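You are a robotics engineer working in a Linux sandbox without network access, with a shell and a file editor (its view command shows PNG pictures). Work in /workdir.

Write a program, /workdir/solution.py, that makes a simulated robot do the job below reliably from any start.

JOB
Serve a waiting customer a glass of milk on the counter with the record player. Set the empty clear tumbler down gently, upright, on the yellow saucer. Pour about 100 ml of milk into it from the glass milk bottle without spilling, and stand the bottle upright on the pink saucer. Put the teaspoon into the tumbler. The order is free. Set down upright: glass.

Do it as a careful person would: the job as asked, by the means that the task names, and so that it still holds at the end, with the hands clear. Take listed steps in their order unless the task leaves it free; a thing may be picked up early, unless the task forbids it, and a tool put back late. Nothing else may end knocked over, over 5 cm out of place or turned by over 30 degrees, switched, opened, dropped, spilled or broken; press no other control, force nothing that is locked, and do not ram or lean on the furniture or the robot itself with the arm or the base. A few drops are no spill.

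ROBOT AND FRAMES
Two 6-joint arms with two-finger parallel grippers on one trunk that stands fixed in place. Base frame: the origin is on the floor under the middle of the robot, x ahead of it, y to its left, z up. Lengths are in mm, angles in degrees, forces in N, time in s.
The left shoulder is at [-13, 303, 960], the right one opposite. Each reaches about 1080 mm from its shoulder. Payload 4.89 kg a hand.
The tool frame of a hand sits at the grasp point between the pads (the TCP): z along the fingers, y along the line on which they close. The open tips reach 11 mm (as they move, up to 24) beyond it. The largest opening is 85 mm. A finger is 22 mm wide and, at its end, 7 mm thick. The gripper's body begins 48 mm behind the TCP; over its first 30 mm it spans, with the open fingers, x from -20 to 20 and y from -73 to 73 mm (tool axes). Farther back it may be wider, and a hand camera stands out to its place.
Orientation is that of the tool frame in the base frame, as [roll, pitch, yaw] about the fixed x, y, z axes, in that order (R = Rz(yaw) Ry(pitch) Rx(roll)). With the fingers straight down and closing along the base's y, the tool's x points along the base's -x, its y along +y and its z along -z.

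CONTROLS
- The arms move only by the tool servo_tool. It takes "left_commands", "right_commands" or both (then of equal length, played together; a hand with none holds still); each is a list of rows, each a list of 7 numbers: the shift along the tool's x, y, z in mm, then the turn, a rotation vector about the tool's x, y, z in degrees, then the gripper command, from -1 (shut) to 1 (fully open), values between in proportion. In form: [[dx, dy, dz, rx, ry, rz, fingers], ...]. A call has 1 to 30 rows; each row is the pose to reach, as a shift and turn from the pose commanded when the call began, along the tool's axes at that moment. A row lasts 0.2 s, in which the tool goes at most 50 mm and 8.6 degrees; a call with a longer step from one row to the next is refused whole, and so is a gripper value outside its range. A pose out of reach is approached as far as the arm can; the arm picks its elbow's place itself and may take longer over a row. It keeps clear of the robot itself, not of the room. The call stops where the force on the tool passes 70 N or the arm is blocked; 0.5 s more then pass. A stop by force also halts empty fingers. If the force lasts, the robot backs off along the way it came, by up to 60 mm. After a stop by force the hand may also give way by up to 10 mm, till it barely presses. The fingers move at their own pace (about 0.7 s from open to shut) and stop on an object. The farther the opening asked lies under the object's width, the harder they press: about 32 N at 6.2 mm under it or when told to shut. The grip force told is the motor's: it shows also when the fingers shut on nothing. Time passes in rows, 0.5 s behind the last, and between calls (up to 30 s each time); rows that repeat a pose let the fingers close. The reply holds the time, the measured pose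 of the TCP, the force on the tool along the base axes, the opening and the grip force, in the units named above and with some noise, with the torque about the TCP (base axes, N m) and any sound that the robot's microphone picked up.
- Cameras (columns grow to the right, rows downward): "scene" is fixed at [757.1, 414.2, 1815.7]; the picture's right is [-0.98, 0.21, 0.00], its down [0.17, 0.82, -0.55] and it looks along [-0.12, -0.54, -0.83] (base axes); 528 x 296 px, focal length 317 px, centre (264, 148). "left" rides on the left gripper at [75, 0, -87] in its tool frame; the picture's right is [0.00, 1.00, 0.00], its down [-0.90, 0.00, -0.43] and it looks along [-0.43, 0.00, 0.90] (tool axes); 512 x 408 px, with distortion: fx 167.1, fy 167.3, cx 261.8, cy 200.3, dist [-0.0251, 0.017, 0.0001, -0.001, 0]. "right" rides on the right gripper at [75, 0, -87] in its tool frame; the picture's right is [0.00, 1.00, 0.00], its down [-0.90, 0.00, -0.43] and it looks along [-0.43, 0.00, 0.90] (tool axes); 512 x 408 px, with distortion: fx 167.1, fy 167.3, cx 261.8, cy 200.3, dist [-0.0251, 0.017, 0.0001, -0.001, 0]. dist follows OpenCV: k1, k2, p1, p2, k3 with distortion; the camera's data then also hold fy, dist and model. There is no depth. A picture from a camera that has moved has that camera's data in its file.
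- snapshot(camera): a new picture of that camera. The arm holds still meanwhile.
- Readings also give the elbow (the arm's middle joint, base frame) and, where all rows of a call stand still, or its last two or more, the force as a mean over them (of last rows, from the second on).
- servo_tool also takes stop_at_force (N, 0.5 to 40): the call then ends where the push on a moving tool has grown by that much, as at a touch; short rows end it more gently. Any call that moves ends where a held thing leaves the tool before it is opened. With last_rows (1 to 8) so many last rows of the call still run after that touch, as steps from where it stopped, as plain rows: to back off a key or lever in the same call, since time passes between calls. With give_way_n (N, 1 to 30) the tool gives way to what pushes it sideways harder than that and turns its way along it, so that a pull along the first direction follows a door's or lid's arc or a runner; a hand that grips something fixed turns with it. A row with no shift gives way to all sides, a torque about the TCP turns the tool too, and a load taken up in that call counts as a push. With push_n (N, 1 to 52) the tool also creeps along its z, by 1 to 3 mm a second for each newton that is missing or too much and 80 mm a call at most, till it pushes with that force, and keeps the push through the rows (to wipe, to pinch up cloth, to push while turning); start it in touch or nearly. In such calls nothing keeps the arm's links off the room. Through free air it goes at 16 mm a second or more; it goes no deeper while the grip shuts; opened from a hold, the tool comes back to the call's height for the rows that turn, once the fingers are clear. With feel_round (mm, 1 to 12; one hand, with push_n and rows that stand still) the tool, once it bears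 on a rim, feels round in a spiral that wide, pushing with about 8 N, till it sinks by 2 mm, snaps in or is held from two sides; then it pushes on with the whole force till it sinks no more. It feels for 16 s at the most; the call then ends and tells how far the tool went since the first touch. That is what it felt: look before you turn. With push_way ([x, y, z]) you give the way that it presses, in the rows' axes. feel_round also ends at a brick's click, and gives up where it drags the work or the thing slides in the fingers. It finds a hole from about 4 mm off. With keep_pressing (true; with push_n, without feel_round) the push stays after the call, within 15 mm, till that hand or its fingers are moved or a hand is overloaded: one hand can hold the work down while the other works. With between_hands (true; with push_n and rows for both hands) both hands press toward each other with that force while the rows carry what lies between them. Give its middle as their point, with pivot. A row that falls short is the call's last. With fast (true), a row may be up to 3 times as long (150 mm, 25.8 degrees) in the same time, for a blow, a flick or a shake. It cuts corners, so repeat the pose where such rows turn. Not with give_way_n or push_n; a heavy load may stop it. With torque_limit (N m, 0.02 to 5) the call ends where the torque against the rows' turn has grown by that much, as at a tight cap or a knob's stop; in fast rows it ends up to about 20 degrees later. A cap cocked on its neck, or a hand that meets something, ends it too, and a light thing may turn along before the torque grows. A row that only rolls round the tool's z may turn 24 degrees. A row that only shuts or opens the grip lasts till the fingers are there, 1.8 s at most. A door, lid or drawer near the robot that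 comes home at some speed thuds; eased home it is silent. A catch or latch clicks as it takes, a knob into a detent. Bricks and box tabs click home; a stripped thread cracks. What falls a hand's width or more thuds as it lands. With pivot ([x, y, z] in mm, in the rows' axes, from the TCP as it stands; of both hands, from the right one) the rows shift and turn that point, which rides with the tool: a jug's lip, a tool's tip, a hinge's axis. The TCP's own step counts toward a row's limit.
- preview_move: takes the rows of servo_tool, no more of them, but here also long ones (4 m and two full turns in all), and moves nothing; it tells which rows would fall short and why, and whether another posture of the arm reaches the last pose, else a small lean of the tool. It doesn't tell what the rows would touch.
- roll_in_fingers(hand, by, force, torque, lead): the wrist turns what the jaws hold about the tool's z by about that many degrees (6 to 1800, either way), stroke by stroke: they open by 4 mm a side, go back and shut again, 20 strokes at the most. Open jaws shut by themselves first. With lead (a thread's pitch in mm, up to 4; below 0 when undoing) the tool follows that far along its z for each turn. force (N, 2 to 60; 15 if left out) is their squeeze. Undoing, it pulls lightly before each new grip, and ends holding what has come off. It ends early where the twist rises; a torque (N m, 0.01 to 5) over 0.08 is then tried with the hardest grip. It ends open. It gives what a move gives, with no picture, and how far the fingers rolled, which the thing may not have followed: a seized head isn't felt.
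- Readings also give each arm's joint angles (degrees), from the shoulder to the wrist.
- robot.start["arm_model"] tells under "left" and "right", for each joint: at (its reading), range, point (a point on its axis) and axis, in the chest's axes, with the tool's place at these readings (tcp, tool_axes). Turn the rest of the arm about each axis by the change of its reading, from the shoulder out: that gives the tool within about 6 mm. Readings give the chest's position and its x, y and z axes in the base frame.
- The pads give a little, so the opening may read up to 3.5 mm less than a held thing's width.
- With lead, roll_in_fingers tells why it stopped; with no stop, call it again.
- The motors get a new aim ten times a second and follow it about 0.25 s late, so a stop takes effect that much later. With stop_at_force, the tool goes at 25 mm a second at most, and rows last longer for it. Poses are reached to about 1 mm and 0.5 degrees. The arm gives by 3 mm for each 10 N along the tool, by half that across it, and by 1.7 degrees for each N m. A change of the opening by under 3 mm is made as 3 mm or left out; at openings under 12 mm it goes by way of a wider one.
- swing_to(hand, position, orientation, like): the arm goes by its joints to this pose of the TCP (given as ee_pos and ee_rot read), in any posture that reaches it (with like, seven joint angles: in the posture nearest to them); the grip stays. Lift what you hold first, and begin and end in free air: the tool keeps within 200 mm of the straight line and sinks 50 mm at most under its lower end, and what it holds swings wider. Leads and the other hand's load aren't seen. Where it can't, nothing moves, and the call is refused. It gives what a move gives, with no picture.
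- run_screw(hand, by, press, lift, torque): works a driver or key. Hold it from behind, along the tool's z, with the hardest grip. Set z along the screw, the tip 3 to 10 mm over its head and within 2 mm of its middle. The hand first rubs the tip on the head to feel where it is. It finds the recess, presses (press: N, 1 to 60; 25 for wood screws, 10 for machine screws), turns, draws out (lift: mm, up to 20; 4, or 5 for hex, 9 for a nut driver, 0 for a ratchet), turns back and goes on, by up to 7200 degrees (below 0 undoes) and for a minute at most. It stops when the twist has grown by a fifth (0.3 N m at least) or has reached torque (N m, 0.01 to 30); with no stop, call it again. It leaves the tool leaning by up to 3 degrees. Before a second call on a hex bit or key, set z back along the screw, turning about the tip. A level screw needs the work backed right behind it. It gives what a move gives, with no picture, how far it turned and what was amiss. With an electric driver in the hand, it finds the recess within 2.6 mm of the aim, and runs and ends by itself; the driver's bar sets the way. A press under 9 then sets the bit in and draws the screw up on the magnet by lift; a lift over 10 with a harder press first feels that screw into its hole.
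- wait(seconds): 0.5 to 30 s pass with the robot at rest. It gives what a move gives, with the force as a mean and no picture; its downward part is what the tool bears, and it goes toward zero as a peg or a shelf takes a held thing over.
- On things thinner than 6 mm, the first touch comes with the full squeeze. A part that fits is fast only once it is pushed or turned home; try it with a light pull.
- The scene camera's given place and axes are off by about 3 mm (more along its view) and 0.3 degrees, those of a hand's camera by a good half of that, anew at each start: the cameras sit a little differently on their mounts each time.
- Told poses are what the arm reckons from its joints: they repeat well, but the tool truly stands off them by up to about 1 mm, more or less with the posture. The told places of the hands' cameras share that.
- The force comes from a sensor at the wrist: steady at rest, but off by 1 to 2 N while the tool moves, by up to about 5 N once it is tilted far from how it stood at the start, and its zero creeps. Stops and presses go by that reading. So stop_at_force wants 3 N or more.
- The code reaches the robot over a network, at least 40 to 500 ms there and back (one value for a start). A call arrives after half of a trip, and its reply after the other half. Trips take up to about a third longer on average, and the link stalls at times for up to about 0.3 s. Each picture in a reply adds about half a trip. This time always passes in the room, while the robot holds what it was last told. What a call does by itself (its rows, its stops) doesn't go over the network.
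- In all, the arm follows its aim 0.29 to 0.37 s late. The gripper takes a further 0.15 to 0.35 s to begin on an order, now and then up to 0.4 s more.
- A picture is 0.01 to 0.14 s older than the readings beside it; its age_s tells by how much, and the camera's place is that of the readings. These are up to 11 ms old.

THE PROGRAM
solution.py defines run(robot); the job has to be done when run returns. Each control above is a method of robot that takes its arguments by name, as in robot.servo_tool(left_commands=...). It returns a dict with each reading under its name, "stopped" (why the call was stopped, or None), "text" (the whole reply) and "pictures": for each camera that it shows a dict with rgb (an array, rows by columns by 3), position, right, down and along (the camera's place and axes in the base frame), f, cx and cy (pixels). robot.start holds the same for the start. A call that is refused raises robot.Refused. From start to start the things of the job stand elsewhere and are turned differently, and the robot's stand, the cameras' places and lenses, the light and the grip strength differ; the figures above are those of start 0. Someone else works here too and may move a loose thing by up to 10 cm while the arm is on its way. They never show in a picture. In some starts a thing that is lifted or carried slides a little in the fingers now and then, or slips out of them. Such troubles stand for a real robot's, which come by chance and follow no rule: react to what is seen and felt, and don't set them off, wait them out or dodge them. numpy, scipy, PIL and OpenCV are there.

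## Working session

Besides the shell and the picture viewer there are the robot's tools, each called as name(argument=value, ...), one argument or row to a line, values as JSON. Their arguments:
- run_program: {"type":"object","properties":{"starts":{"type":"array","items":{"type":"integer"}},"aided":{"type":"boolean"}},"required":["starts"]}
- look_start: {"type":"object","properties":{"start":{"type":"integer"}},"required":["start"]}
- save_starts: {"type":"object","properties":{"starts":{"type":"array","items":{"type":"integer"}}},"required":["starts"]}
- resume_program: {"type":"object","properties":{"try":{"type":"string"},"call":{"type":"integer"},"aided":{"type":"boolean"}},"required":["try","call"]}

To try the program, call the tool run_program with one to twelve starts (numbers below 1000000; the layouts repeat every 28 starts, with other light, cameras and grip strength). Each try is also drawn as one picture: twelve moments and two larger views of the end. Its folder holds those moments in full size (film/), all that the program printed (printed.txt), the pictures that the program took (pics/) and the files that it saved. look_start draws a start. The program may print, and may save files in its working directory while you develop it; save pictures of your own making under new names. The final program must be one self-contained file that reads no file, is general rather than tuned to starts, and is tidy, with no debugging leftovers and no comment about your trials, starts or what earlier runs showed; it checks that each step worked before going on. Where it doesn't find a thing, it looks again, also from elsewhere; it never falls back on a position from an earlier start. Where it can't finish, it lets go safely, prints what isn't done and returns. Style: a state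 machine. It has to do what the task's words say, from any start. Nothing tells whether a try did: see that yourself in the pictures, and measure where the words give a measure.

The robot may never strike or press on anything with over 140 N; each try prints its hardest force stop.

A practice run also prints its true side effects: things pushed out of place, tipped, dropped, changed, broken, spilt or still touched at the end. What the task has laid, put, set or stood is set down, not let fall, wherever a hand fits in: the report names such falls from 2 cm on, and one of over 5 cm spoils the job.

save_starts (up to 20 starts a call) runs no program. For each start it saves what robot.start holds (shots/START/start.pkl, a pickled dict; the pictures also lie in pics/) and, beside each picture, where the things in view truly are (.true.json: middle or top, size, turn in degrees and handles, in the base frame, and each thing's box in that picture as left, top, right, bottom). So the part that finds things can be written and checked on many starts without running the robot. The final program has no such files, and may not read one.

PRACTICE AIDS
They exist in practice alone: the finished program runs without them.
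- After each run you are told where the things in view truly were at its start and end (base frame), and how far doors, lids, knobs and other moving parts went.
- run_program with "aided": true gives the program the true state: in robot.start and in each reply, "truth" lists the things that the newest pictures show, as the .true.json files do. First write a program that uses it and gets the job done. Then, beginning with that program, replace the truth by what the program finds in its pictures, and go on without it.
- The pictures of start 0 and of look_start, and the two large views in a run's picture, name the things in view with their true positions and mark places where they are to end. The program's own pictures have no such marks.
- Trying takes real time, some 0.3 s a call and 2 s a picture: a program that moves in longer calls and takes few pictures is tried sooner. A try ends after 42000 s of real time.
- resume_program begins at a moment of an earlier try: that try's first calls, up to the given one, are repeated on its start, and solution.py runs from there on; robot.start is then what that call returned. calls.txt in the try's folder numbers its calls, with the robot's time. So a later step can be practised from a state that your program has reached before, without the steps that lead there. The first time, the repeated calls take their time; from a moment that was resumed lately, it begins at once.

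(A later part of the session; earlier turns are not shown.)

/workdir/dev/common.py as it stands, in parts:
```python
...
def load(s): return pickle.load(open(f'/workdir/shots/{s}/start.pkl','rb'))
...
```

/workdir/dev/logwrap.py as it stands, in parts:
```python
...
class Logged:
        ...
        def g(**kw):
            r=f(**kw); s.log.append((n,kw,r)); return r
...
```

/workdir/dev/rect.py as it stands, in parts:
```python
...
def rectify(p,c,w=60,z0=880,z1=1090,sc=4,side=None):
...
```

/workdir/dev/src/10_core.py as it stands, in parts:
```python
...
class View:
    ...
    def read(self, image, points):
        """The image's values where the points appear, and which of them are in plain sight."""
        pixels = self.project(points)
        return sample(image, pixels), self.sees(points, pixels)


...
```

```bash
cd /workdir/dev; cat src/40_drive.py src/50_job.py
```

```text
# ---------------------------------------------------------------- driving the robot

class Setback(Exception):
    """A step didn't work as planned; the message says how."""


class Hand:
    """One arm with its gripper and its latest readings."""

    def __init__(self, robot, name):
        self.robot, self.name, self.reply = robot, name, robot.start
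        self.command = 1.0

    def reading(self, key):
        return self.reply[f"{self.name}_{key}"]

    @property
    def pose(self):
        return Pose(np.array(self.reading("ee_pos"), float),
                    Rotation.from_euler("xyz", self.reading("ee_rot"), degrees=True).as_matrix())

    @property
    def posture(self):
        return WRIST_UNDER if self.reading("joint angles")[5] > 0 else WRIST_OVER

    @property
    def opening(self):
        return float(self.reading("grip_width"))

    def balls(self, own_camera=False):
        """Balls around the whole arm; its own camera doesn't hide anything from itself."""
        tool = hand_balls(self.opening)[:-2 if own_camera else None]
        return np.vstack([carry(tool, *self.pose), solve_arm(self.name, *self.pose, self.posture)[2]])

    def play(self, poses, origin=None, **options):
        """One call through poses that count from origin; returns why it stopped, if it did."""
        origin = origin or self.pose
        rows = [[*(origin.R.T @ (p - origin.p)).tolist(),
                 *Rotation.from_matrix(origin.R.T @ R).as_rotvec(degrees=True).tolist(), self.command]
                for p, R in poses]
        self.reply = self.robot.servo_tool(**{f"{self.name}_commands": rows}, **options)
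        return self.reply["stopped"]

    def move(self, *stops, step=36.0, swing=7.0):
        """Go straight from stop to stop."""
        poses = along([self.pose, *stops], step, swing)
        for first in range(0, len(poses), 29):
            stopped = self.play(poses[first:first + 29] + [poses[first:first + 29][-1]])
            if stopped:
                raise Setback(f"a move was stopped: {stopped}")
        if np.linalg.norm(self.pose.p - stops[-1].p) > 8:
            raise Setback("the arm fell short of its aim")

    def feel_toward(self, goal, force, step=2.0):
        """Go slowly toward a pose; tells whether something was touched on the way."""
        poses = between(self.pose, goal, step, 2.0)
        return any(self.play(poses[first:first + 30], stop_at_force=force)
                   for first in range(0, len(poses), 30))

    def set_opening(self, width):
        self.command = float(np.clip(2 * width / FULL_OPENING - 1, -1, 1))
        self.play([self.pose])

    def swing(self, goal, posture):
        joints = solve_arm(self.name, *goal, posture)[0]
        self.reply = self.robot.swing_to(
            hand=self.name, position=goal.p.tolist(), like=np.insert(joints, 2, 0).tolist(),
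            orientation=Rotation.from_matrix(goal.R).as_euler("xyz", degrees=True).tolist())
        if self.reply["stopped"] or self.posture != posture:
            raise Setback("the wrist didn't change its posture")

    def weigh(self, seconds):
        """The mean downward force on the resting tool."""
        self.reply = self.robot.wait(seconds=seconds)
        return -float(self.reading("mean force")[2])


# ---------------------------------------------------------------- the job

WANTED_ML, TOLERANCE_ML = 100.0, 7.0
NEWTONS_PER_ML = 0.0101
GRIP_WIDTHS = {"glass": (64, 75), "bottle": (73, 83), "neck": (44, 62), "spoon": (1.0, 18)}
PARKING = Pose(np.array([400.0, 390.0, 1270.0]), aim(-45, 50))
MOST_SETBACKS = 10


class Job:
    """The state machine. Each state is a method that returns the next state, or None at the end."""

    def __init__(self, robot):
        self.robot = robot
        self.right, self.left = Hand(robot, "right"), Hand(robot, "left")
        self.counter = None
        self.things = {}             # what stands or lies on the counter, by name
        self.load = None             # what the right hand holds
        self.grip = None             # by what it holds it: a key of GRIP_WIDTHS
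        self.milk = 0.0              # ml in the glass
        self.flow_tilt = 58.0        # no milk runs below this tilt
        self.spoon_in = False
        self.setbacks = 0

    def run(self):
        state = self.find_room
        while state:
            try:
                state = state()
            except (Setback, self.robot.Refused) as setback:
                print(f"{state.__name__}: {setback}")
                self.setbacks += 1
                state = (None if state == self.give_up
                         else self.recover if self.setbacks < MOST_SETBACKS else self.give_up)
        left_over = self.not_done()
        print("Not done: " + "; ".join(left_over) if left_over else f"Served, with {self.milk:.0f} ml of milk.")

    # ------------------------------------------------------------ what is known

    def stands_on(self, name, saucer):
        return (name in self.things and saucer in self.things
                and apart(self.things[name].p, self.things[saucer].p) < 16)

    def poured(self):
        return self.milk > WANTED_ML - TOLERANCE_ML

    def not_done(self):
        steps = [(self.stands_on("glass", "yellow saucer"), "the tumbler isn't on the yellow saucer"),
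                 (self.poured(), f"only {self.milk:.0f} ml of milk are poured"),
                 (self.stands_on("bottle", "pink saucer"), "the bottle isn't on the pink saucer"),
                 (self.spoon_in, "the teaspoon isn't in the tumbler")]
        return [text for done, text in steps if not done]

    def space(self):
        return Space(self.counter, self.things, "right", self.right.posture, self.right.opening, self.load)

    # ------------------------------------------------------------ looking

    def view(self, camera, picture):
        blockers = [hand.balls(own_camera=hand.name == camera) for hand in (self.right, self.left)]
        if self.counter:
            blockers.append(self.counter.blockers())
        return View(picture, np.vstack(blockers))

    def look(self, *cameras):
        return [self.view(camera, self.robot.snapshot(camera=camera)["pictures"][camera])
                for camera in cameras]

    def locate(self, name, views, near=None):
        raise NotImplementedError

    def find_again(self, name, views):
        """Update a thing's place from new pictures; returns how far it was off."""
        before = self.things[name]
        found = self.locate(name, views, before)
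        if found is None:
            raise Setback(f"the {name} isn't where it was")
        self.things[name] = found
        return max(apart(found.p, before.p), apart(*(t.p + SPOON_LENGTH * t.R[:, 2] for t in (found, before))))

    # ------------------------------------------------------------ moving

    def travel(self, goal):
        route = self.space().route(self.right.pose, goal)
        if route is None:
            raise Setback("there is no free way")
        self.right.move(*route, step=30.0 if self.load else 42.0)
        self.check_grip()

    def first_reachable(self, options, pose_of=lambda option: option):
        space = self.space()
        for option in options[:8]:
            if space.route(self.right.pose, pose_of(option)):
                return option
        raise Setback("there is no room for the hand")

    def take_posture(self, posture):
        if self.right.posture != posture:
            self.travel(free_air(self.counter, self.right.posture))
            self.right.swing(free_air(self.counter, posture), posture)

    def check_grip(self):
        if self.load:
            least, most = GRIP_WIDTHS[self.grip]
            if not least < self.right.opening < most:
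                raise Setback(f"the {self.load.name} isn't in the hand")

    def line_up(self, name, plan):
        """Bring the open hand before a thing and look at it; returns the grasp that fits what is seen."""
        for _ in range(4):
            grasps = plan(self.counter, self.things)
            if not grasps:
                raise Setback(f"there is no room to grasp the {name}")
            self.take_posture(grasps[0].posture)
            self.right.set_opening(grasps[0].opening)
            if name == "spoon":
                self.hover(grasps[0].pose)
                grasp = grasps[0]
            else:
                grasp = self.first_reachable(grasps, lambda g: backed(g.pose, g.standoff))
            self.travel(backed(grasp.pose, grasp.standoff))
            relation = holding(name, self.things[name], grasp.pose)
            for _ in range(3):
                off = self.find_again(name, self.look("right"))
                if off > 12:
                    break
                grasp = grasp._replace(pose=tool_for(relation, self.things[name]))
                if off < 1.5:
                    return grasp
                self.right.move(backed(grasp.pose, grasp.standoff))
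        raise Setback(f"the {name} doesn't stay in one place")

    def hover(self, pose):
        """Go high over a place with the fingers down, and turn the wrist there."""
        high = Pose(at(pose.p, TOP + 225), pose.R)
        self.travel(unwound(high))
        self.right.move(high)

    def grasp_and_lift(self, name, grip):
        self.right.set_opening(0)
        self.load, self.grip = holding(name, self.things.pop(name), self.right.pose), grip
        self.check_grip()
        self.right.move(lifted(self.right.pose), step=8.0)
        self.check_grip()

    def lower_until_touch(self, lowest, force):
        """Lower the load until it bears on something; tells whether it does."""
        hanging = self.right.weigh(0.5)
        for _ in range(3):
            if not self.right.feel_toward(lowest, force, step=1.6):
                return False
            self.check_grip()
            if hanging - self.right.weigh(0.5) > 0.4 * force:
                return True
        return False

    def put_down(self, goal):
        """Stand the load where the tool pose goal would, let go and draw back."""
        self.right.move(shifted(goal, 22 * UP), step=8.0)
        self.check_grip()
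        if not self.lower_until_touch(shifted(goal, -12 * UP), 4.0):
            raise Setback(f"the {self.load.name} found nothing to stand on")
        name, foot = self.load.name, thing_at(self.load, goal).p
        self.right.set_opening(FULL_OPENING if self.grip != "neck" else 74.0)
        self.things[name], self.load = standing(foot, foot[2]), None
        self.right.move(backed(self.right.pose, 75), step=15.0)
        self.find_again(name, self.look("right"))

    def put_on(self, saucer):
        for _ in range(4):
            foot = at(self.things[saucer].p, TOP + SAUCER_FLOOR)
            goal = self.first_reachable(set_downs(self.space(), self.right.pose, foot, saucer),
                                        lambda pose: shifted(pose, 42 * UP))
            self.travel(shifted(goal, 42 * UP))
            if self.find_again(saucer, self.look("right", "left", "scene")) < 10:
                goal = shifted(goal, at(self.things[saucer].p - foot, 0))
                self.right.move(shifted(goal, 42 * UP))
                return self.put_down(goal)
        raise Setback(f"the {saucer} doesn't stay in one place")

    def tip(self, pour, wanted):
        """Tip the bottle bit by bit until about so many ml have run out, and right it again.

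        The force reading jumps with each move but is steady at rest, so the flow is taken
        from the fall of the weight between moves and summed over the whole time.
        """
        hand, glass = self.right, self.things["glass"]

        def pose(tilt):
            return pour_pose(self.load, glass, pour, tilt)

        tilt = self.flow_tilt
        hand.move(*[pose(t) for t in np.linspace(0, tilt, 17)], step=25.0, swing=6.0)
        self.check_grip()
        poured, flow, since = 0.0, 0.0, hand.reply["clock"]
        while tilt < POUR_TILTS[-1] and poured + flow * 0.8 < wanted:
            step = float(np.clip((wanted - poured) / 40, 0.6, 1.5))
            if hand.play([pose(tilt + step / 2), pose(tilt + step)], origin=pose(tilt)):
                raise Setback("the bottle was stopped while pouring")
            tilt += step
            times, weights = [], []
            for _ in range(3):
                weights.append(hand.weigh(0.7) / NEWTONS_PER_ML)
                times.append(hand.reply["clock"])
                if len(times) > 1:
                    flow = -np.polyfit(times, weights, 1)[0]
                    if poured + flow * (times[-1] - since + 0.8) > wanted:
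                        break
            poured = max(0.0, poured + flow * (times[-1] - since) if flow > 1.5 or poured > 10 else 0.0)
            since = times[-1]
            print("tip", round(tilt, 1), np.round(times, 1), np.round(weights), round(flow, 1), round(poured))
        self.flow_tilt = tilt - 1.0
        hand.move(pose(tilt - 6), pose(tilt - 12), swing=6.0)
        hand.weigh(1.5)
        hand.move(*[pose(t) for t in np.linspace(tilt - 12, 0, 17)], step=25.0, swing=6.0)
        self.check_grip()
        return poured + flow * 0.8

    # ------------------------------------------------------------ states

    def find_room(self):
        views = [self.view(camera, picture) for camera, picture in self.robot.start["pictures"].items()]
        self.counter = self.locate("counter", views)
        if self.counter is None:
            raise Setback("the counter isn't found")
        self.left.move(PARKING)
        return self.survey

    def survey(self):
        self.take_posture(WRIST_UNDER)
        self.right.set_opening(FULL_OPENING)
        views = []
        for pose in survey_poses(self.counter):
            self.travel(pose)
            views += self.look("right")
        views += self.look("left", "scene")
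        self.things = {}
        for name in (*SAUCERS, "bottle", "glass") + (() if self.spoon_in else ("spoon",)):
            found = self.locate(name, views)
            if found is None:
                raise Setback(f"the {name} isn't found")
            self.things[name] = found
        return self.choose

    def choose(self):
        if not self.stands_on("glass", "yellow saucer"):
            bottle_in_way = (not self.stands_on("bottle", "pink saucer")
                             and not glass_grasps(self.counter, self.things, WANTED_ROOM / 2))
            return self.take_bottle if bottle_in_way else self.take_glass
        if not (self.poured() and self.stands_on("bottle", "pink saucer")):
            return self.take_bottle
        return self.finish if self.spoon_in else self.take_spoon

    def take_glass(self):
        grasp = self.line_up("glass", glass_grasps)
        self.right.move(grasp.pose, step=14.0)
        self.grasp_and_lift("glass", "glass")
        return self.place_glass

    def place_glass(self):
        self.put_on("yellow saucer")
        return self.choose

    def take_bottle(self):
        on_saucer = self.stands_on("bottle", "pink saucer")
        to_pour = self.stands_on("glass", "yellow saucer") and not self.poured()
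        by_body = to_pour and (on_saucer or body_grasps(self.counter, self.things, WANTED_ROOM / 2))
        grasp = self.line_up("bottle", body_grasps if by_body else neck_grasps)
        self.right.move(grasp.pose, step=10.0)
        self.grasp_and_lift("bottle", "bottle" if by_body else "neck")
        return self.pour if by_body else self.place_bottle

    def pour(self):
        for _ in range(4):
            space, glass = self.space(), self.things["glass"]
            plans = [(pour, poses[0]) for pour in pours(space, glass)[:8]
                     for poses in [level_viewpoints(space, glass, pour)] if poses]
            pour, viewpoint = self.first_reachable(plans, lambda plan: plan[1])
            self.travel(viewpoint)
            views = self.look("right", "left", "scene")
            if self.find_again("glass", views[:1]) < 10:
                break
        else:
            raise Setback("the glass doesn't stay in one place")
        while not self.poured() and self.flow_tilt < POUR_TILTS[-1] - 2:
            missing = WANTED_ML - self.milk
            guess = self.tip(pour, missing if missing < 35 else 0.8 * missing)
            self.right.move(viewpoint, step=25.0)
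            self.milk = self.measure(views[0], self.look("right", "left")[0], self.milk + guess)
        return self.place_bottle

    def place_bottle(self):
        self.put_on("pink saucer")
        return self.choose

    def take_spoon(self):
        grasp = self.line_up("spoon", spoon_grasps)
        self.right.move(backed(grasp.pose, 18), step=14.0)
        if not self.right.feel_toward(backed(grasp.pose, -6), 4.0):
            raise Setback("the fingers didn't reach the counter")
        self.right.move(backed(self.right.pose, 2.0))
        self.grasp_and_lift("spoon", "spoon")
        self.look("right", "left")
        return self.place_spoon

    def place_spoon(self):
        high = Pose(at(self.right.pose.p, TOP + 225), self.right.pose.R)
        self.right.move(high, unwound(high), step=30.0)
        self.check_grip()
        goal = self.first_reachable(spoon_insertions(self.space(), self.things["glass"]),
                                    lambda pose: shifted(pose, 115 * UP))
        self.travel(shifted(goal, 115 * UP))
        before = self.things["glass"]
        self.find_again("glass", self.look("right", "left")[:1])
        goal = shifted(goal, self.things["glass"].p - before.p)
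        self.right.move(shifted(goal, 115 * UP), shifted(goal, 20 * UP), step=12.0)
        self.check_grip()
        print("spoon touch", self.right.feel_toward(shifted(goal, -6 * UP), 3.0, step=1.6), self.right.pose.p - goal.p)
        self.look("right", "left")
        self.right.set_opening(30.0)
        self.load, self.spoon_in = None, True
        self.right.move(backed(self.right.pose, 70), step=14.0)
        self.look("right", "left")
        return self.choose

    def recover(self):
        return None

    def give_up(self):
        return None

    def finish(self):
        self.travel(free_air(self.counter, self.right.posture))
        return None


def run(robot):
    Job(robot).run()
```

```bash
cd /workdir/dev; cat logwrap.py aid.py show.py calls.py common.py rect.py ortho.py
```

```text
# ======== development wrapper
import pickle
class Logged:
    def __init__(s,robot):
        s._r=robot; s.start=robot.start; s.Refused=robot.Refused; s.log=[('start',{},robot.start)]
    def __getattr__(s,n):
        f=getattr(s._r,n)
        def g(**kw):
            r=f(**kw); s.log.append((n,kw,r)); return r
        return g
    def note(s,tag,data=None): s.log.append(('note',{'tag':tag},data))
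    def save(s): pickle.dump(s.log,open('log.pkl','wb'))

OFF={2:(50,0),3:(0,-50),4:(50,0),6:(0,50),11:(0,50),12:(50,-50),16:(0,-50),19:(50,0),21:(0,-50),22:(0,-50),23:(0,50),24:(0,-50),26:(50,-50),27:(50,0)}
class Aided(Job):
    def look(s,*cams):
        s.robot.note('look',dict(state=[f.function for f in __import__('inspect').stack()[1:6]],things={k:tuple(v) for k,v in s.things.items()},load=tuple(s.load) if s.load else None,right=s.right.reply,left=s.left.reply))
        return Job.look(s,*cams)
    def locate(s,name,views,near=None):
        if name=='counter':
            c=find_counter(views) or find_counter(views[1:]) or find_counter(views[:1])
            if abs(c.yaw)>20: o=turn(UP,-45)@[560,370,0]; return Counter(o[0],o[1],-45)
            return Counter(560+50*round((c.origin[0]-560)/50),70+50*round((c.origin[1]-70)/50),0)
        for n,k,r in s.robot.log[::-1]:
            if n in ('snapshot','start'):
                th=[t for t in r['truth'] if t['name']=={'glass':'glass','bottle':'milk bottle','spoon':'teaspoon'}.get(name,'saucer')]
                if name in SAUCERS:
                    if near is not None: th=[t for t in th if apart(t['centre'],near.p)<110]; th.sort(key=lambda t:apart(t['centre'],near.p))
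                    elif len(th)<2: continue
                    else: th.sort(key=lambda t:s.counter.to_own(t['centre'])[1]*(1 if name[0]=='y' else -1))
                if th:
                    t=th[0]
                    if t.get('tilt',0)>15: print('TILTED',t); return None
                    return lying(t['centre'],t['yaw']+180) if name=='spoon' else standing(t['centre'],t['foot_top_z'][0])
    def measure(s,a,b,guess): print('guess',guess); return guess
def run(robot):
    robot=Logged(robot)
    try: Aided(robot).run()
    finally: robot.save()
import sys,pickle,cv2,numpy as np
log=pickle.load(open(sys.argv[1],'rb')); tags=sys.argv[2].split(','); n=int(sys.argv[3]) if len(sys.argv)>3 else 3
sc=float(sys.argv[4]) if len(sys.argv)>4 else 1
ims=[]; tag=''
for i,(name,kw,r) in enumerate(log):
    if name=='note': tag=kw['tag']
    if name=='snapshot':
        cam=kw['camera']
        if tag in tags or tag+':'+cam[0] in tags or str(i) in tags or tags==['all']:
            im=np.zeros((408,512,3),np.uint8); a=r['pictures'][cam]['rgb'][:,:512,::-1]; im[:a.shape[0],:a.shape[1]]=np.clip(a*1.3,0,255)
            im=cv2.resize(im,None,fx=sc,fy=sc,interpolation=cv2.INTER_AREA if sc<1 else cv2.INTER_CUBIC)
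            cv2.putText(im,f'{i} {tag}',(5,15),0,0.5,(0,255,0),1); ims.append(im)
while len(ims)%n: ims.append(ims[0]*0)
cv2.imwrite('/workdir/dev/a.png',np.vstack([np.hstack(ims[i:i+n]) for i in range(0,len(ims),n)]))
import sys,pickle,numpy as np
log=pickle.load(open(sys.argv[1],'rb')); a=int(sys.argv[2]); b=int(sys.argv[3]) if len(sys.argv)>3 else None
for i,(n,k,r) in list(enumerate(log))[a:b]:
    if n=='note': print(i,'note',k['tag'],r['state'][:3] if r and 'state' in r else ''); continue
    if n=='snapshot': print(i,'snap',k['camera']); continue
    o={x:y for x,y in k.items() if not x.endswith('commands')} if n=='servo_tool' else ''
    print(i,n[:5],len(k.get('right_commands',[])),o,r['clock'],r['right_ee_pos'],r.get('right_mean force') or r['right_force'],r['right_grip_width'],(r['stopped'] or '')[:90],[l for l in r['text'].split('\n') if 'sound' in l or 'hear' in l] or '')
import pickle, json, numpy as np, cv2
def load(s): return pickle.load(open(f'/workdir/shots/{s}/start.pkl','rb'))
def truth(s):
    th={}
    for c in ['scene','left','right']:
        for t in json.load(open(f'/workdir/shots/{s}/pics/000_{c}.true.json'))['things']:
            th.setdefault((t['name'],tuple(t['centre'])),t)
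    return list(th.values())
def proj(p,P):
    d=np.asarray(P,float)-p['position']
    z=d@p['along']; x=d@p['right']/z; y=d@p['down']/z
    if 'dist' in p:
        k1,k2,p1,p2,k3=p['dist']; r=x*x+y*y; g=1+k1*r+k2*r*r+k3*r**3
        x,y=x*g+2*p1*x*y+p2*(r+2*x*x), y*g+p1*(r+2*y*y)+2*p2*x*y
    return np.stack([p['cx']+p['f']*x,p['cy']+p.get('fy',p['f'])*y],-1),z
def ray(p,u,v):
    x=(u-p['cx'])/p['f']; y=(v-p['cy'])/p.get('fy',p['f'])
    if 'dist' in p:
        x,y=cv2.undistortPoints(np.array([[[x,y]]],float),np.eye(3),np.array(p['dist'],float))[0,0]
    return np.array(p['along'])+x*np.array(p['right'])+y*np.array(p['down'])
def onz(p,u,v,z):
    r=ray(p,u,v); return p['position']+r*(z-p['position'][2])/r[2]
from common import *
def rectify(p,c,w=60,z0=880,z1=1090,sc=4,side=None):
    c=np.array(c,float); d=c-np.array(p['position'])[:2]; d/=np.linalg.norm(d); t=np.array([d[1],-d[0]]) if side is None else np.array(side)
    a=np.arange(-w,w,1/sc); z=np.arange(z1,z0,-1/sc)
    A,Z=np.meshgrid(a,z); P=np.dstack([c[0]+A*t[0],c[1]+A*t[1],Z])
    uv,_=proj(p,P); uv=(uv-0.5).astype(np.float32)
    im=cv2.remap(p['rgb'][:,:,::-1],uv[...,0],uv[...,1],cv2.INTER_CUBIC)
    im=np.clip(im.astype(float)*1.5,0,255).astype(np.uint8)
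    st=10 if sc>2 else 50
    for zz in range(int(np.ceil(z0/st)*st),z1,st):
        y=int((z1-zz)*sc); cv2.line(im,(0,y),(8,y),(0,255,0),1); cv2.putText(im,str(zz-900),(10,y+4),0,0.35,(0,255,0),1)
    for aa in range(-w,w,st):
        x=int((aa+w)*sc); cv2.line(im,(x,0),(x,8 if aa else 20),(0,255,0),1); cv2.line(im,(x,im.shape[0]-8),(x,im.shape[0]),(0,255,0),1)
    return im
from common import *
def plane(p,o,ax,ay,w,h,sc=1.0,gain=1.4,grid=50,lab=(0,1)):
    A,B=np.meshgrid(np.arange(0,w,1/sc),np.arange(0,h,1/sc))
    o,ax,ay=map(lambda v:np.array(v,float),(o,ax,ay))
    uv,z=proj(p,o+A[...,None]*ax+B[...,None]*ay); uv=(uv-.5).astype(np.float32); uv[z<10]=-9
    im=np.clip(cv2.remap(p['rgb'][:,:,::-1],uv[...,0],uv[...,1],cv2.INTER_CUBIC)*gain,0,255).astype(np.uint8)
    for a in range(0,w,grid):
        cv2.putText(im,'%d'%(o+a*ax)[lab[0]],(int(a*sc)+2,10),0,0.3,(0,255,0),1)
        for b in range(0,h,grid): cv2.drawMarker(im,(int(a*sc),int(b*sc)),(0,255,0),cv2.MARKER_CROSS,4)
    for b in range(grid,h,grid): cv2.putText(im,'%d'%(o+b*ay)[lab[1]],(0,int(b*sc)-2),0,0.3,(0,255,0),1)
    return im
```

```bash
cd /workdir; ls; ls runs; ls runs/006*; cat dev/t_plan.py; python - <<'E'
import pickle
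log=pickle.load(open('/workdir/runs/'+__import__('os').popen('ls /workdir/runs | grep ^006').read().strip()+'/log.pkl','rb'))
print(len(log))
print(log[1][2]['text'])
print([ (i,k) for i,(n,k,r) in enumerate(log) if n=='snapshot'])
for t in log[0][2]['truth']: print(t)
E
```

```text
__pycache__
dev
pics
runs
shots
solution.py
start0
003_start0
004_start0
005_start0
006_start0
calls.txt
film
film.png
log.pkl
pics
printed.txt
solution.py
from common import *
import time,sys
for f in ('10_core','15_things','30_plan'): exec(open(f'src/{f}.py').read())
OFF={2:(50,0),3:(0,-50),4:(50,0),6:(0,50),11:(0,50),12:(50,-50),16:(0,-50),19:(50,0),21:(0,-50),22:(0,-50),23:(0,50),24:(0,-50),26:(50,-50),27:(50,0)}
def true_counter(s):
    s%=28
    if s==20: o=turn(UP,-45)@[560,370,0]; return Counter(o[0],o[1],-45)
    a=OFF.get(s,(0,0)); return Counter(560+a[0],70+a[1],0)
def true_things(s,th=None):
    th=th or truth(s%28); c=true_counter(s); g=lambda n:[t for t in th if t['name']==n]
    sa=sorted(g('saucer'),key=lambda t:c.to_own(t['centre'])[1]); sp=g('teaspoon')[0]
    return {'glass':standing(g('glass')[0]['centre']),'bottle':standing(g('milk bottle')[0]['centre']),'yellow saucer':standing(sa[0]['centre']),'pink saucer':standing(sa[-1]['centre']),'spoon':lying(sp['centre'],sp['yaw']+180)}
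def desc(c,th,name,gs):
    if not gs: return '--------------'
    g=gs[0]; sp=Space(c,th,'right',g.posture,g.opening).without(name)
    rt=Space(c,th,'right',g.posture,g.opening).route(free_air(c,g.posture),backed(g.pose,g.standoff))
    z=g.pose.R[:,2]
    return 'y%3d p%2d r%2d %s'%(bearing(z),round(-np.degrees(np.arcsin(z[2]))),sp.least(backed(g.pose,g.standoff),g.pose),'X' if rt is None else len(rt))
if __name__=='__main__':
  for s in range(28):
    t=time.time(); c=true_counter(s); th=true_things(s)
    o=['%2d'%s,'G',desc(c,th,'glass',glass_grasps(c,th))[-5:]]
    t2=dict(th); t2['glass']=standing(th['yellow saucer'].p,905)
    o+=['| B',desc(c,t2,'bottle',body_grasps(c,t2))[-5:],'| N',desc(c,t2,'bottle',neck_grasps(c,t2))]
    t3=dict(t2); t3['bottle']=standing(th['pink saucer'].p,905); gs=body_grasps(c,t3)
    
    t4=dict(t2); del t4['bottle']; load_=holding('bottle',t3['bottle'],gs[0].pose); sp=Space(c,t4,'right',WRIST_OVER,78,load_)
    ps=pours(sp,t4['glass']); pw=[(p,w[0]) for p in sorted(ps,key=lambda p:-p.side)[:4] for w in [watching_poses(sp,t4['glass'],p)] if w]; o+=['| P',sum(p.side>0 for p in ps),'%d %d'%pw[0][0]+' w%d %d'%(bearing(pw[0][1].R[:,2]),apart(pw[0][1].p,t4['glass'].p)) if pw else None, len(set_downs(sp,gs[0].pose,t3['bottle'].p,'pink saucer'))]
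    t5=dict(t3); del t5['spoon']; sp=Space(c,t5,'right',WRIST_UNDER,8,Load('spoon',np.array([123,0,18.]),turn([0,1,0],-90)))
    sg=spoon_grasps(c,t3); o+=['| S',len(sg),round(Space(c,t5,'right',1,28).least(backed(sg[0].pose,80),backed(sg[0].pose,25))) if sg else None]
    print(*o,'%.1fs'%(time.time()-t))
189
clock: 3.4
left_ee_pos: [399.6, 390.4, 1270.8]
left_ee_rot: [-179.8, 40.1, 135.1]
left_force: [0.4, 1.9, -0.2]
left_moment: [-0.19, 0.04, -0.18]
left_grip_width: 85.2
left_grasp_force: 0.1
left_joint angles: [-52.7, -36.3, 0.0, 101.4, 58.6, 50.4, -100.0]
left_elbow: [-87.0, 216.1, 1303.0]
right_ee_pos: [399.7, -255.2, 1286.0]
right_ee_rot: [180.0, 0.0, -180.0]
right_force: [-0.3, -0.1, 0.9]
right_moment: [0.04, -0.01, 0.0]
right_grip_width: 85.2
right_grasp_force: 0.1
right_joint angles: [5.1, -14.5, 0.0, 81.0, 66.5, 90.0, 5.1]
right_elbow: [-47.0, -421.9, 1371.0]
left joints allow a turn about the tool's z of: [70.0, -270.0]
chest position: [-0.1, 0.2, 959.9]
chest axes: [[1.0, 0.0, 0.0], [0.0, 1.0, -0.0001], [0.0, 0.0001, 1.0]]
[(5, {'camera': 'right'}), (8, {'camera': 'right'}), (11, {'camera': 'right'}), (14, {'camera': 'right'}), (16, {'camera': 'left'}), (17, {'camera': 'scene'}), (21, {'camera': 'right'}), (27, {'camera': 'right'}), (28, {'camera': 'left'}), (29, {'camera': 'scene'}), (38, {'camera': 'right'}), (44, {'camera': 'right'}), (50, {'camera': 'right'}), (51, {'camera': 'left'}), (52, {'camera': 'scene'}), (138, {'camera': 'right'}), (139, {'camera': 'left'}), (173, {'camera': 'right'}), (174, {'camera': 'left'}), (177, {'camera': 'right'}), (178, {'camera': 'left'}), (179, {'camera': 'scene'})]
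{'name': 'glass', 'centre': [1003.0, -235.0, 945.0], 'size': [72.0, 70.0, 90.0], 'yaw': -122.0, 'tilt': 0, 'foot_top_z': [900.0, 990.0]}
{'name': 'saucer', 'centre': [632.0, -45.0, 907.0], 'size': [120.0, 120.0, 14.0], 'yaw': -163.0, 'tilt': 0, 'foot_top_z': [900.0, 914.0]}
{'name': 'milk bottle', 'centre': [776.0, -144.0, 987.0], 'size': [80.0, 78.0, 175.0], 'yaw': -19.0, 'tilt': 0, 'foot_top_z': [900.0, 1075.0]}
{'name': 'saucer', 'centre': [686.0, 123.0, 907.0], 'size': [120.0, 120.0, 14.0], 'yaw': -108.0, 'tilt': 0, 'foot_top_z': [900.0, 914.0]}
{'name': 'teaspoon', 'centre': [612.0, -281.0, 907.0], 'size': [140.0, 29.0, 14.0], 'yaw': 109.0, 'tilt': 0, 'foot_top_z': [900.0, 914.0], 'handles': [[619.0, -299.0, 907.0]]}
```

```bash
cd /workdir/dev; python - <<'E'
import pickle,cv2,numpy as np
from rect import *
log=pickle.load(open('/workdir/runs/006_start0/log.pkl','rb'))
ims=[]
for i in (50,138,173):
    r=log[i][2]; g=[t for t in r['truth'] if t['name']=='glass'][0]; print(g, r['pictures']['right']['position'])
    ims.append(rectify(r['pictures']['right'],g['centre'][:2],w=60,z0=870,z1=1020,sc=4))
top=np.hstack(ims)
full=np.hstack([cv2.resize(log[i][2]['pictures']['right']['rgb'][:,:,::-1],(480,382)) for i in (50,138,173)])
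cv2.imwrite('a.png',np.vstack([top,full]))
E
```

```text
{'name': 'glass', 'centre': [632.0, -44.0, 950.0], 'size': [72.0, 70.0, 90.0], 'yaw': -100.0, 'tilt': 0, 'foot_top_z': [905.0, 995.0]} [ 520.2 -231.9 1112. ]
{'name': 'glass', 'centre': [632.0, -44.0, 950.0], 'size': [72.0, 70.0, 90.0], 'yaw': -100.0, 'tilt': 0, 'foot_top_z': [905.0, 995.0]} [ 519.2 -233.8 1111.6]
{'name': 'glass', 'centre': [632.0, -44.0, 950.0], 'size': [72.0, 70.0, 90.0], 'yaw': -100.0, 'tilt': 0, 'foot_top_z': [905.0, 995.0]} [ 519.7 -233.3 1110.2]
```

View /workdir/dev/a.png

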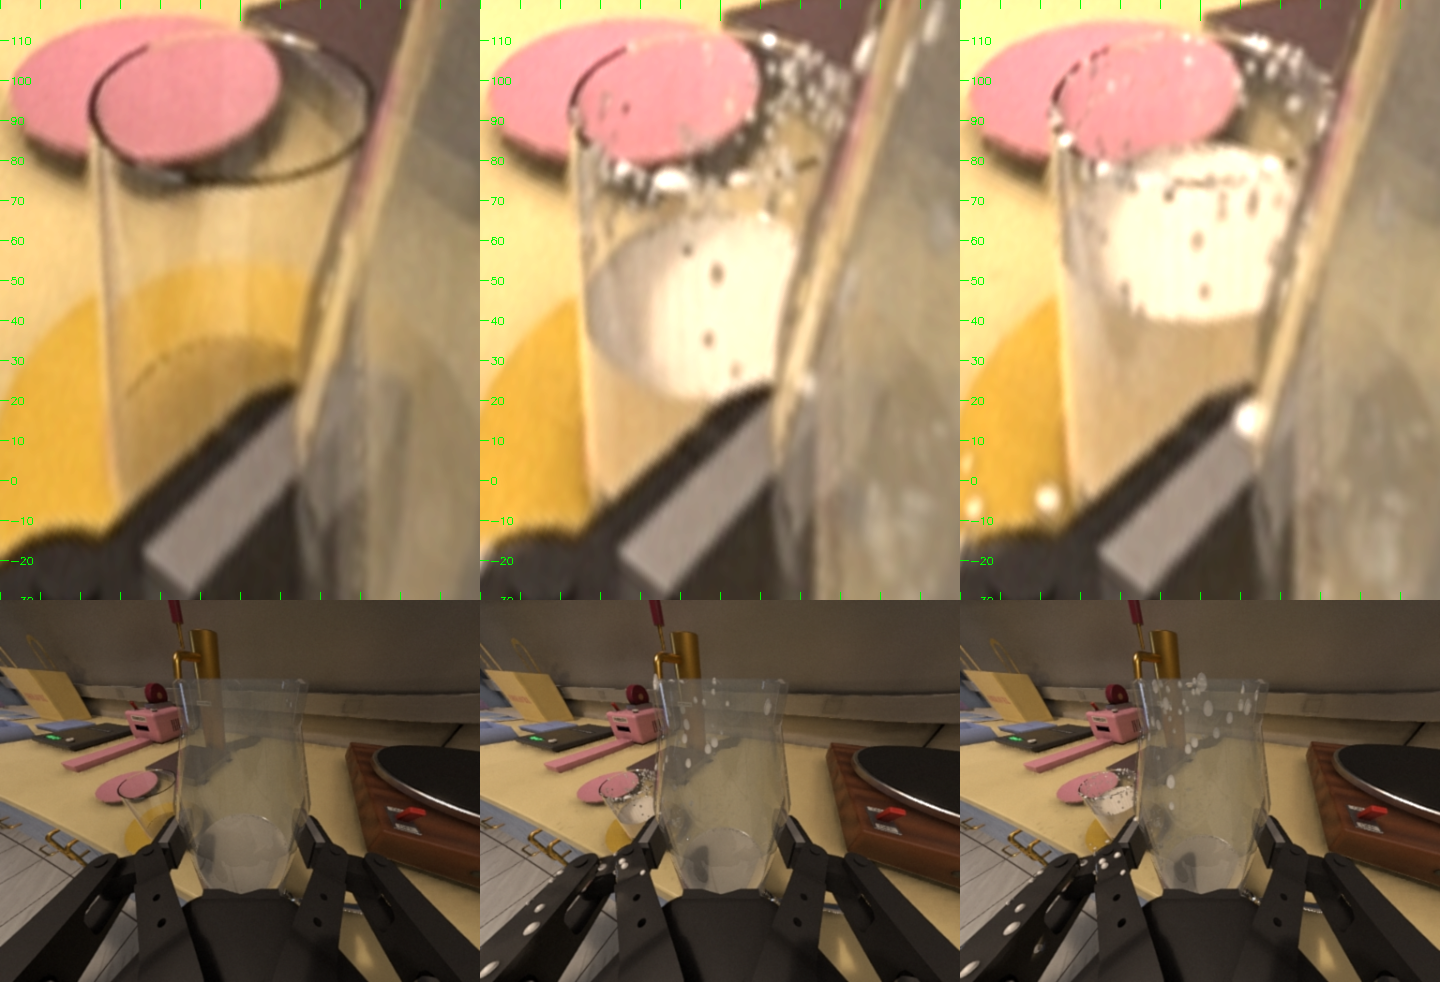

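```bash
cd /workdir/dev; python - <<'E'
import pickle
log=pickle.load(open('/workdir/runs/005_start0/log.pkl','rb'))
tag=''
for i,(n,k,r) in enumerate(log):
    if n=='note': tag=k['tag']
    if n=='snapshot': print(i,tag,k,end='; ')
E
cat ex2.py
```

```text
4 g85 {'camera': 'left'}; 7 g62 {'camera': 'left'}; 10 g20 {'camera': 'left'}; 16 preglass {'camera': 'right'}; 19 atglass {'camera': 'right'}; 25 heldglass {'camera': 'right'}; 28 oversaucer {'camera': 'right'}; 34 placed {'camera': 'right'}; 39 prebottle {'camera': 'right'}; 42 atbottle {'camera': 'right'}; 48 heldbottle {'camera': 'right'}; 51 pour0 {'camera': 'right'}; 54 pour0 {'camera': 'left'}; 57 t60 {'camera': 'left'}; 59 t60 {'camera': 'right'}; 81 t74 {'camera': 'left'}; 83 t74 {'camera': 'right'}; 97 t78 {'camera': 'left'}; 99 t78 {'camera': 'right'}; 109 t80 {'camera': 'left'}; 111 t80 {'camera': 'right'}; 121 t82 {'camera': 'left'}; 123 t82 {'camera': 'right'}; 133 t84 {'camera': 'left'}; 135 t84 {'camera': 'right'}; 145 t86 {'camera': 'left'}; 147 t86 {'camera': 'right'}; 154 end {'camera': 'left'}; 156 end {'camera': 'right'}; def run(robot):
    robot=Logged(robot)
    try: ex(robot)
    finally: robot.save()
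def ex(robot):
    R,L=Hand(robot,'right'),Hand(robot,'left'); c=Counter(560,70,0)
    th={'glass':standing((1003,-235)),'bottle':standing((776,-144)),'yellow saucer':standing((632,-45)),'pink saucer':standing((686,123)),'spoon':lying((612,-281),289)}
    def go(goal,load=None,step=36):
        sp=Space(c,th,'right',R.posture,R.opening,load); R.move(*sp.route(R.pose,goal),step=step)
    def snap(cam,tag): robot.note(tag); return robot.snapshot(camera=cam)
    def st(tag): print(tag,R.reply['clock'],R.pose.p,R.reading('force'),R.reading('moment'),R.opening,R.reading('grasp_force'),R.reply['stopped'])
    L.move(Pose(np.array([430,120,1300.]),aim(-90,25)))
    R.move(Pose(np.array([430,-120,1230.]),aim(-90,90)))
    snap('left','g85'); R.set_opening(62); st('62'); snap('left','g62'); R.set_opening(20); st('20'); snap('left','g20'); R.set_opening(85)
    R.move(free_air(c,WRIST_UNDER))
    L.move(Pose(np.array([420,380,1250.]),aim(-50,40)))
    g=glass_grasps(c,th)[0]; go(backed(g.pose,80)); snap('right','preglass'); R.move(g.pose,step=15); snap('right','atglass')
    R.set_opening(0); st('shut'); load=holding('glass',th.pop('glass'),R.pose); print(R.weigh(1))
    R.move(lifted(R.pose),step=10); print(R.weigh(1)); st('lift'); snap('right','heldglass')
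    sp=Space(c,th,'right',R.posture,R.opening,load); goal=set_downs(sp,R.pose,at(th['yellow saucer'].p,905),'yellow saucer')[0]
    go(shifted(goal,35*UP),load,30); snap('right','oversaucer'); R.move(shifted(goal,12*UP),step=10); st('above')
    print(R.feel_toward(shifted(goal,-10*UP),4,1.5)); st('touch'); th['glass']=standing(thing_at(load,R.pose).p,thing_at(load,R.pose).p[2]); print(th['glass'].p)
    R.set_opening(85); R.move(backed(R.pose,80),step=20); snap('right','placed')
    go(free_air(c,WRIST_UNDER)); R.swing(free_air(c,WRIST_OVER),WRIST_OVER); st('swung')
    g=body_grasps(c,th)[0]; go(backed(g.pose,70)); snap('right','prebottle'); R.move(g.pose,step=15); snap('right','atbottle')
    R.set_opening(0); st('shut'); load=holding('bottle',th.pop('bottle'),R.pose); print(R.weigh(1))
    R.move(lifted(R.pose),step=10); print(R.weigh(1)); st('lift'); snap('right','heldbottle')
    sp=Space(c,th,'right',R.posture,R.opening,load); pour=[p for p in pours(sp,th['glass']) if p.side==1][0]; print(pour)
    P=lambda t:pour_pose(load,th['glass'],pour,t)
    go(P(0),load,30); snap('right','pour0')
    gp=th['glass'].p; Rl=aim(-60,35); L.move(Pose(gp+np.array([-75,125,110.]),Rl)); snap('left','pour0')
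    R.move(*[P(t) for t in range(5,61,5)],step=20,swing=5); snap('left','t60'); snap('right','t60')
    for i in range(4): print('w60',R.weigh(2),R.reading('mean force'),R.reading('moment'),R.reply['clock'])
    t=60
    for t2 in [65,70,72,74,76,77,78,79,80,81,82,83,84,85,86]:
        R.play([P(x) for x in np.linspace(t,t2,5)[1:]],origin=P(t)); t=t2
        w=[R.weigh(1.0) for i in range(3)]
        print(t,w,R.reading('mean force'),R.reading('moment'),R.reply['clock'],'tilt %.2f'%np.degrees(np.arccos(thing_at(load,R.pose).R[2,2])),R.reply['text'].split('\n')[-1][:80] if 'sound' in R.reply['text'] else '')
        if t in (74,78,80,82,84,86): r=snap('left','t%d'%t); snap('right','t%d'%t)
    R.move(*[P(x) for x in (80,75,70,65,60)],step=20,swing=5)
    for i in range(4): print('w60',R.weigh(2),R.reading('mean force'),R.reading('moment'),R.reply['clock'])
    print(snap('left','end').get('truth')); snap('right','end'); print(R.reply.keys())
```

```bash
cd /workdir/dev; python show.py /workdir/runs/005_start0/log.pkl 59,99,111,123,135,147 3 1
```

```text
(no output)
```

View /workdir/dev/a.png

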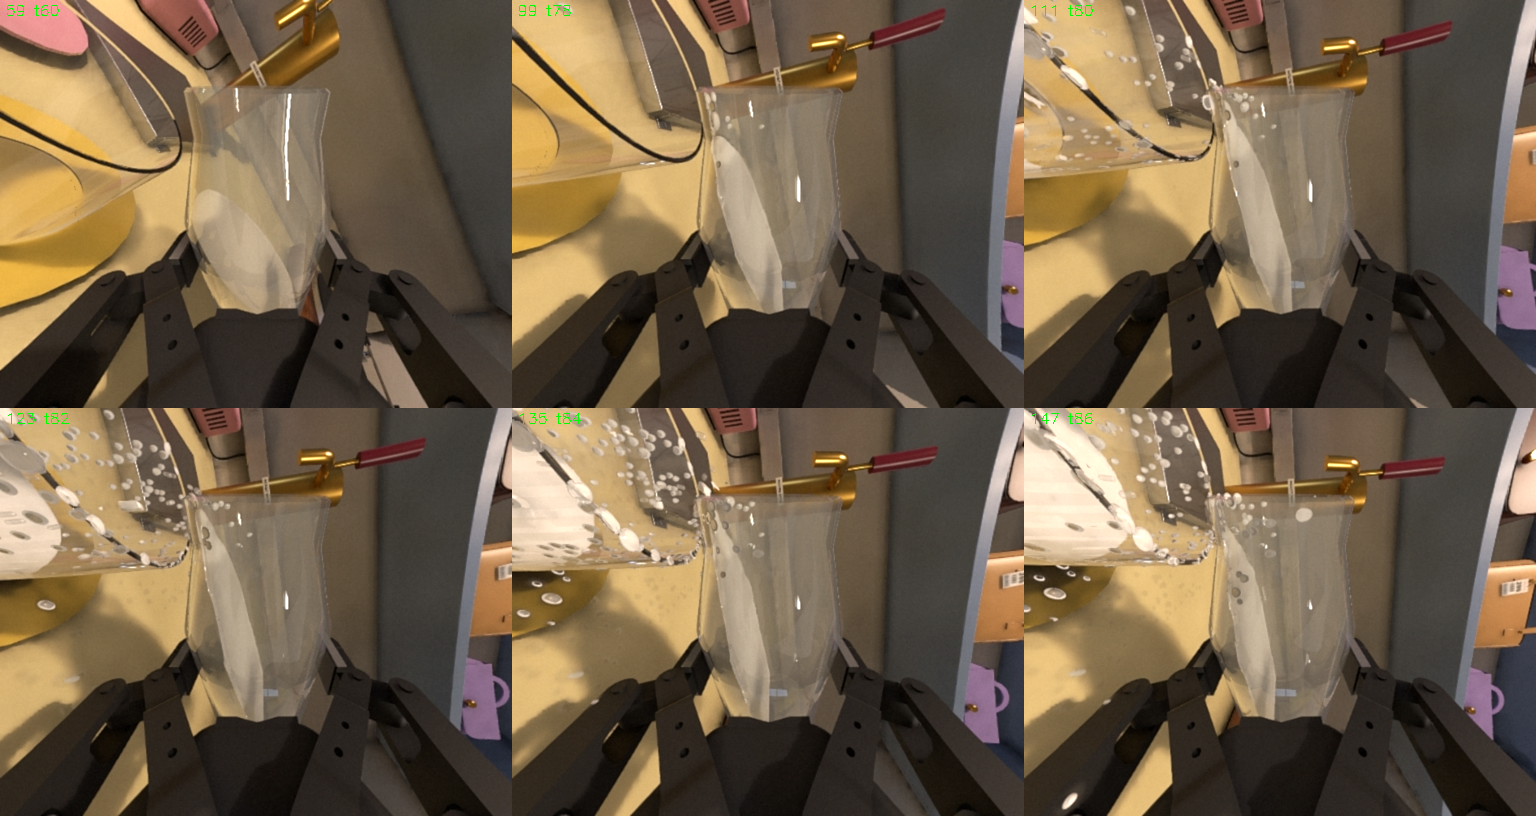

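```bash
cd /workdir; cat runs/006_start0/printed.txt | head -70; cat runs/005_start0/printed.txt | tail -32; python dev/calls.py runs/006_start0/log.pkl 175
```

```text
tip 59.5 [69.9 71.2 72.5] [288. 287. 288.] 0.0 0
tip 61.0 [74.8 76.1 77.4] [342. 342. 340.] 0.8 0
tip 62.5 [79.7 81.  82.3] [371. 368. 369.] 0.8 0
tip 64.0 [84.7 85.9 87.2] [311. 309. 308.] 1.2 0
tip 65.5 [89.5 90.8 92.1] [387. 389. 389.] -0.8 0
tip 67.0 [94.4 95.7 97. ] [354. 352. 354.] -0.0 0
tip 68.5 [ 99.3 100.6 101.9] [349. 348. 349.] -0.0 0
tip 70.0 [104.3 105.5 106.8] [370. 370. 371.] -0.4 0
tip 71.5 [109.2 110.4 111.7] [355. 356. 356.] -0.4 0
tip 73.0 [114.1 115.3 116.6] [344. 346. 344.] 0.0 0
tip 74.5 [118.9 120.2 121.5] [382. 382. 383.] -0.4 0
tip 76.0 [123.9 125.2 126.5] [372. 375. 375.] -1.1 0
tip 77.5 [128.8 130.1 131.3] [323. 321. 325.] -0.8 0
tip 79.0 [133.7 135.  136.3] [315. 318. 320.] -1.9 0
tip 80.5 [138.6 139.9 141.2] [298. 295. 295.] 1.1 0
tip 82.0 [143.5 144.8 146. ] [316. 310. 304.] 4.7 23
tip 83.4 [148.4 149.7 150.9] [274. 272. 264.] 3.9 42
tip 84.4 [153.3 154.6 155.8] [273. 266. 264.] 3.6 60
tip 85.0 [158.2 159.5 160.7] [297. 294. 291.] 2.4 71
tip 85.6 [163.1 164.3] [244. 240.] 3.3 83
guess 85.7843033770329
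tip 85.2 [181.6 182.9 184.2] [255. 255. 257.] -0.8 0
tip 85.8 [186.5 187.8 189.1] [251. 249. 249.] 1.1 0
tip 86.4 [191.4 192.7 193.9] [239. 240. 239.] -0.0 0
tip 87.0 [196.3 197.6 198.8] [244. 246. 242.] 0.8 0
tip 87.6 [201.2 202.4 203.7] [254. 252. 251.] 1.2 0
tip 88.2 [206.1 207.3 208.6] [180. 178. 176.] 1.6 8
tip 88.8 [210.9 212.2] [172. 167.] 3.8 21
guess 110.29806359346767
place_bottle: the bottle found nothing to stand on
Not done: the bottle isn't on the pink saucer; the teaspoon isn't in the tumbler
[632.1670928  -44.81405525 905.30008763]
swung 52.5 [ 638.5 -259.2 1187.1] [3.4, -0.4, 1.7] [-0.07, 0.38, 0.18] 85.2 0.0 None
shut 59.0 [ 772.6 -144.9  988.4] [3.0, -1.5, 2.8] [-0.21, 0.55, 0.36] 79.2 31.6 None
-2.38
3.58
lift 63.7 [ 765.5 -147.9 1016.6] [3.6, -1.3, -3.6] [-0.06, 0.32, 0.36] 79.2 31.8 None
Pour(yaw=np.float64(23.253975015435792), side=1)
w60 3.53 [3.68, -1.39, -3.53] [0.01, 0.34, 0.36] 76.6
w60 3.53 [3.67, -1.42, -3.53] [0.02, 0.32, 0.37] 79.2
w60 3.54 [3.69, -1.42, -3.54] [0.02, 0.29, 0.36] 81.7
w60 3.55 [3.69, -1.42, -3.55] [0.02, 0.32, 0.37] 84.3
65 [3.61, 3.62, 3.63] [3.32, -1.7, -3.63] [0.01, 0.31, 0.42] 90.5 tilt 64.65 
70 [3.32, 3.35, 3.35] [4.02, -1.77, -3.35] [0.0, 0.34, 0.42] 96.7 tilt 69.82 
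72 [2.93, 2.92, 2.93] [4.06, -1.39, -2.93] [-0.01, 0.37, 0.4] 102.9 tilt 71.84 
74 [3.61, 3.61, 3.59] [4.1, -1.57, -3.59] [0.0, 0.28, 0.38] 109.0 tilt 73.93 
76 [3.35, 3.38, 3.39] [4.15, -0.85, -3.39] [0.0, 0.31, 0.31] 115.5 tilt 76.04 
77 [3.64, 3.65, 3.66] [4.25, -1.76, -3.66] [0.0, 0.26, 0.42] 121.7 tilt 76.57 
78 [3.63, 3.68, 3.68] [3.66, -1.39, -3.68] [-0.02, 0.29, 0.35] 127.9 tilt 77.85 
79 [3.27, 3.28, 3.27] [3.92, -1.17, -3.27] [-0.04, 0.3, 0.35] 134.3 tilt 78.89 
80 [3.49, 3.5, 3.48] [4.01, -1.55, -3.48] [-0.01, 0.31, 0.39] 140.4 tilt 80.02 
81 [3.27, 3.27, 3.25] [4.06, -1.54, -3.25] [-0.01, 0.29, 0.39] 147.0 tilt 80.69 
82 [4.02, 3.96, 3.93] [4.54, -1.62, -3.93] [0.0, 0.2, 0.43] 153.2 tilt 81.84 
83 [3.51, 3.48, 3.45] [4.06, -1.37, -3.45] [-0.02, 0.2, 0.34] 159.6 tilt 82.96 
84 [2.96, 2.92, 2.87] [3.75, -1.33, -2.87] [-0.04, 0.28, 0.36] 165.7 tilt 83.81 
85 [3.13, 3.08, 3.02] [3.79, -2.09, -3.02] [-0.05, 0.24, 0.45] 172.1 tilt 84.95 
86 [2.26, 2.17, 2.14] [4.07, -1.46, -2.14] [-0.08, 0.33, 0.39] 178.3 tilt 86.10 
w60 1.81 [3.63, -1.42, -1.81] [-0.02, 0.41, 0.37] 183.6
w60 1.81 [3.63, -1.41, -1.81] [-0.01, 0.42, 0.4] 186.2
w60 1.79 [3.62, -1.43, -1.79] [-0.02, 0.44, 0.38] 188.7
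w60 1.82 [3.61, -1.42, -1.82] [-0.01, 0.4, 0.38] 191.3
[{'name': 'glass', 'centre': [632.0, -45.0, 950.0], 'size': [72.0, 70.0, 90.0], 'yaw': -100.0, 'tilt': 0, 'foot_top_z': [905.0, 995.0]}, {'name': 'saucer', 'centre': [632.0, -45.0, 907.0], 'size': [120.0, 120.0, 14.0], 'yaw': -163.0, 'tilt': 0, 'foot_top_z': [900.0, 914.0]}, {'name': 'milk bottle', 'centre': [673.0, -141.0, 1002.0], 'size': [80.0, 78.0, 175.0], 'yaw': 4.0, 'tilt': 60, 'foot_top_z': [910.0, 1093.0]}, {'name': 'saucer', 'centre': [686.0, 123.0, 907.0], 'size': [120.0, 120.0, 14.0], 'yaw': -108.0, 'tilt': 0, 'foot_top_z': [900.0, 914.0]}, {'name': 'teaspoon', 'centre': [612.0, -281.0, 907.0], 'size': [140.0, 29.0, 14.0], 'yaw': 109.0, 'tilt': 0, 'foot_top_z': [900.0, 914.0], 'handles': [[619.0, -299.0, 907.0]]}, {'name': 'wine tap', 'centre': [885.0, 70.0, 1242.0], 'handles': [[885.0, 70.0, 1250.0]], 'moves': 'turns', 'axis': [0.0, -1.0, 0.0], 'pivot': [885.0, 70.0, 1160.0], 'now': 0.0, 'shut_open': [0.0, 55.0]}, {'name': 'record platter', 'centre': [880.0, -510.0, 970.0], 'moves': 'turns', 'axis': [0.0, 0.0, -1.0], 'pivot': [880.0, -510.0, 960.0], 'now': -0.0, 'shut_open': [0.0, 360.0]}]
dict_keys(['stopped', 'text', 'clock', 'left_ee_pos', 'left_ee_rot', 'left_force', 'left_mean force', 'left_moment', 'left_grip_width', 'left_grasp_force', 'left_joint angles', 'left_elbow', 'right_ee_pos', 'right_ee_rot', 'right_force', 'right_mean force', 'right_moment', 'right_grip_width', 'right_grasp_force', 'right_joint angles', 'right_elbow', 'chest position', 'chest axes', 'truth', 'pictures'])
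175 servo 20 {} 227.9 [684.8, 122.5, 1034.0] [3.6, -1.9, -1.3] 79.2  
176 note look ['put_on', 'place_bottle', 'run']
177 snap right
178 snap left
179 snap scene
180 servo 2 {} 229.4 [681.8, 122.2, 1034.8] [3.6, -1.3, -1.7] 79.2  
181 servo 4 {} 230.9 [682.1, 122.2, 1014.2] [3.0, -1.8, -1.2] 79.2  
182 wait 0  231.9 [682.1, 122.2, 1014.4] [2.98, -1.94, -1.17] 79.2  
183 servo 22 {'stop_at_force': 4.0} 235.8 [682.2, 122.4, 995.0] [3.4, -1.7, -0.9] 79.2 stopped in row 16 (right hand): the force on the tool changed by as much as was asked; the 
184 wait 0  236.9 [681.9, 122.5, 995.1] [3.28, -1.59, -1.75] 79.2  
185 servo 10 {'stop_at_force': 4.0} 238.1 [681.9, 122.5, 995.1] [3.5, -2.2, -0.7] 79.2 stopped in row 3 (right hand): the force on the tool changed by as much as was asked; the  
186 wait 0  239.2 [682.0, 122.5, 995.4] [3.33, -2.16, -1.22] 79.2  
187 servo 10 {'stop_at_force': 4.0} 240.3 [682.1, 122.3, 995.0] [4.0, -1.9, -0.7] 79.2 stopped in row 3 (right hand): the force on the tool changed by as much as was asked; the  
188 wait 0  241.4 [682.2, 122.3, 995.3] [3.72, -1.83, -1.3] 79.2  
```

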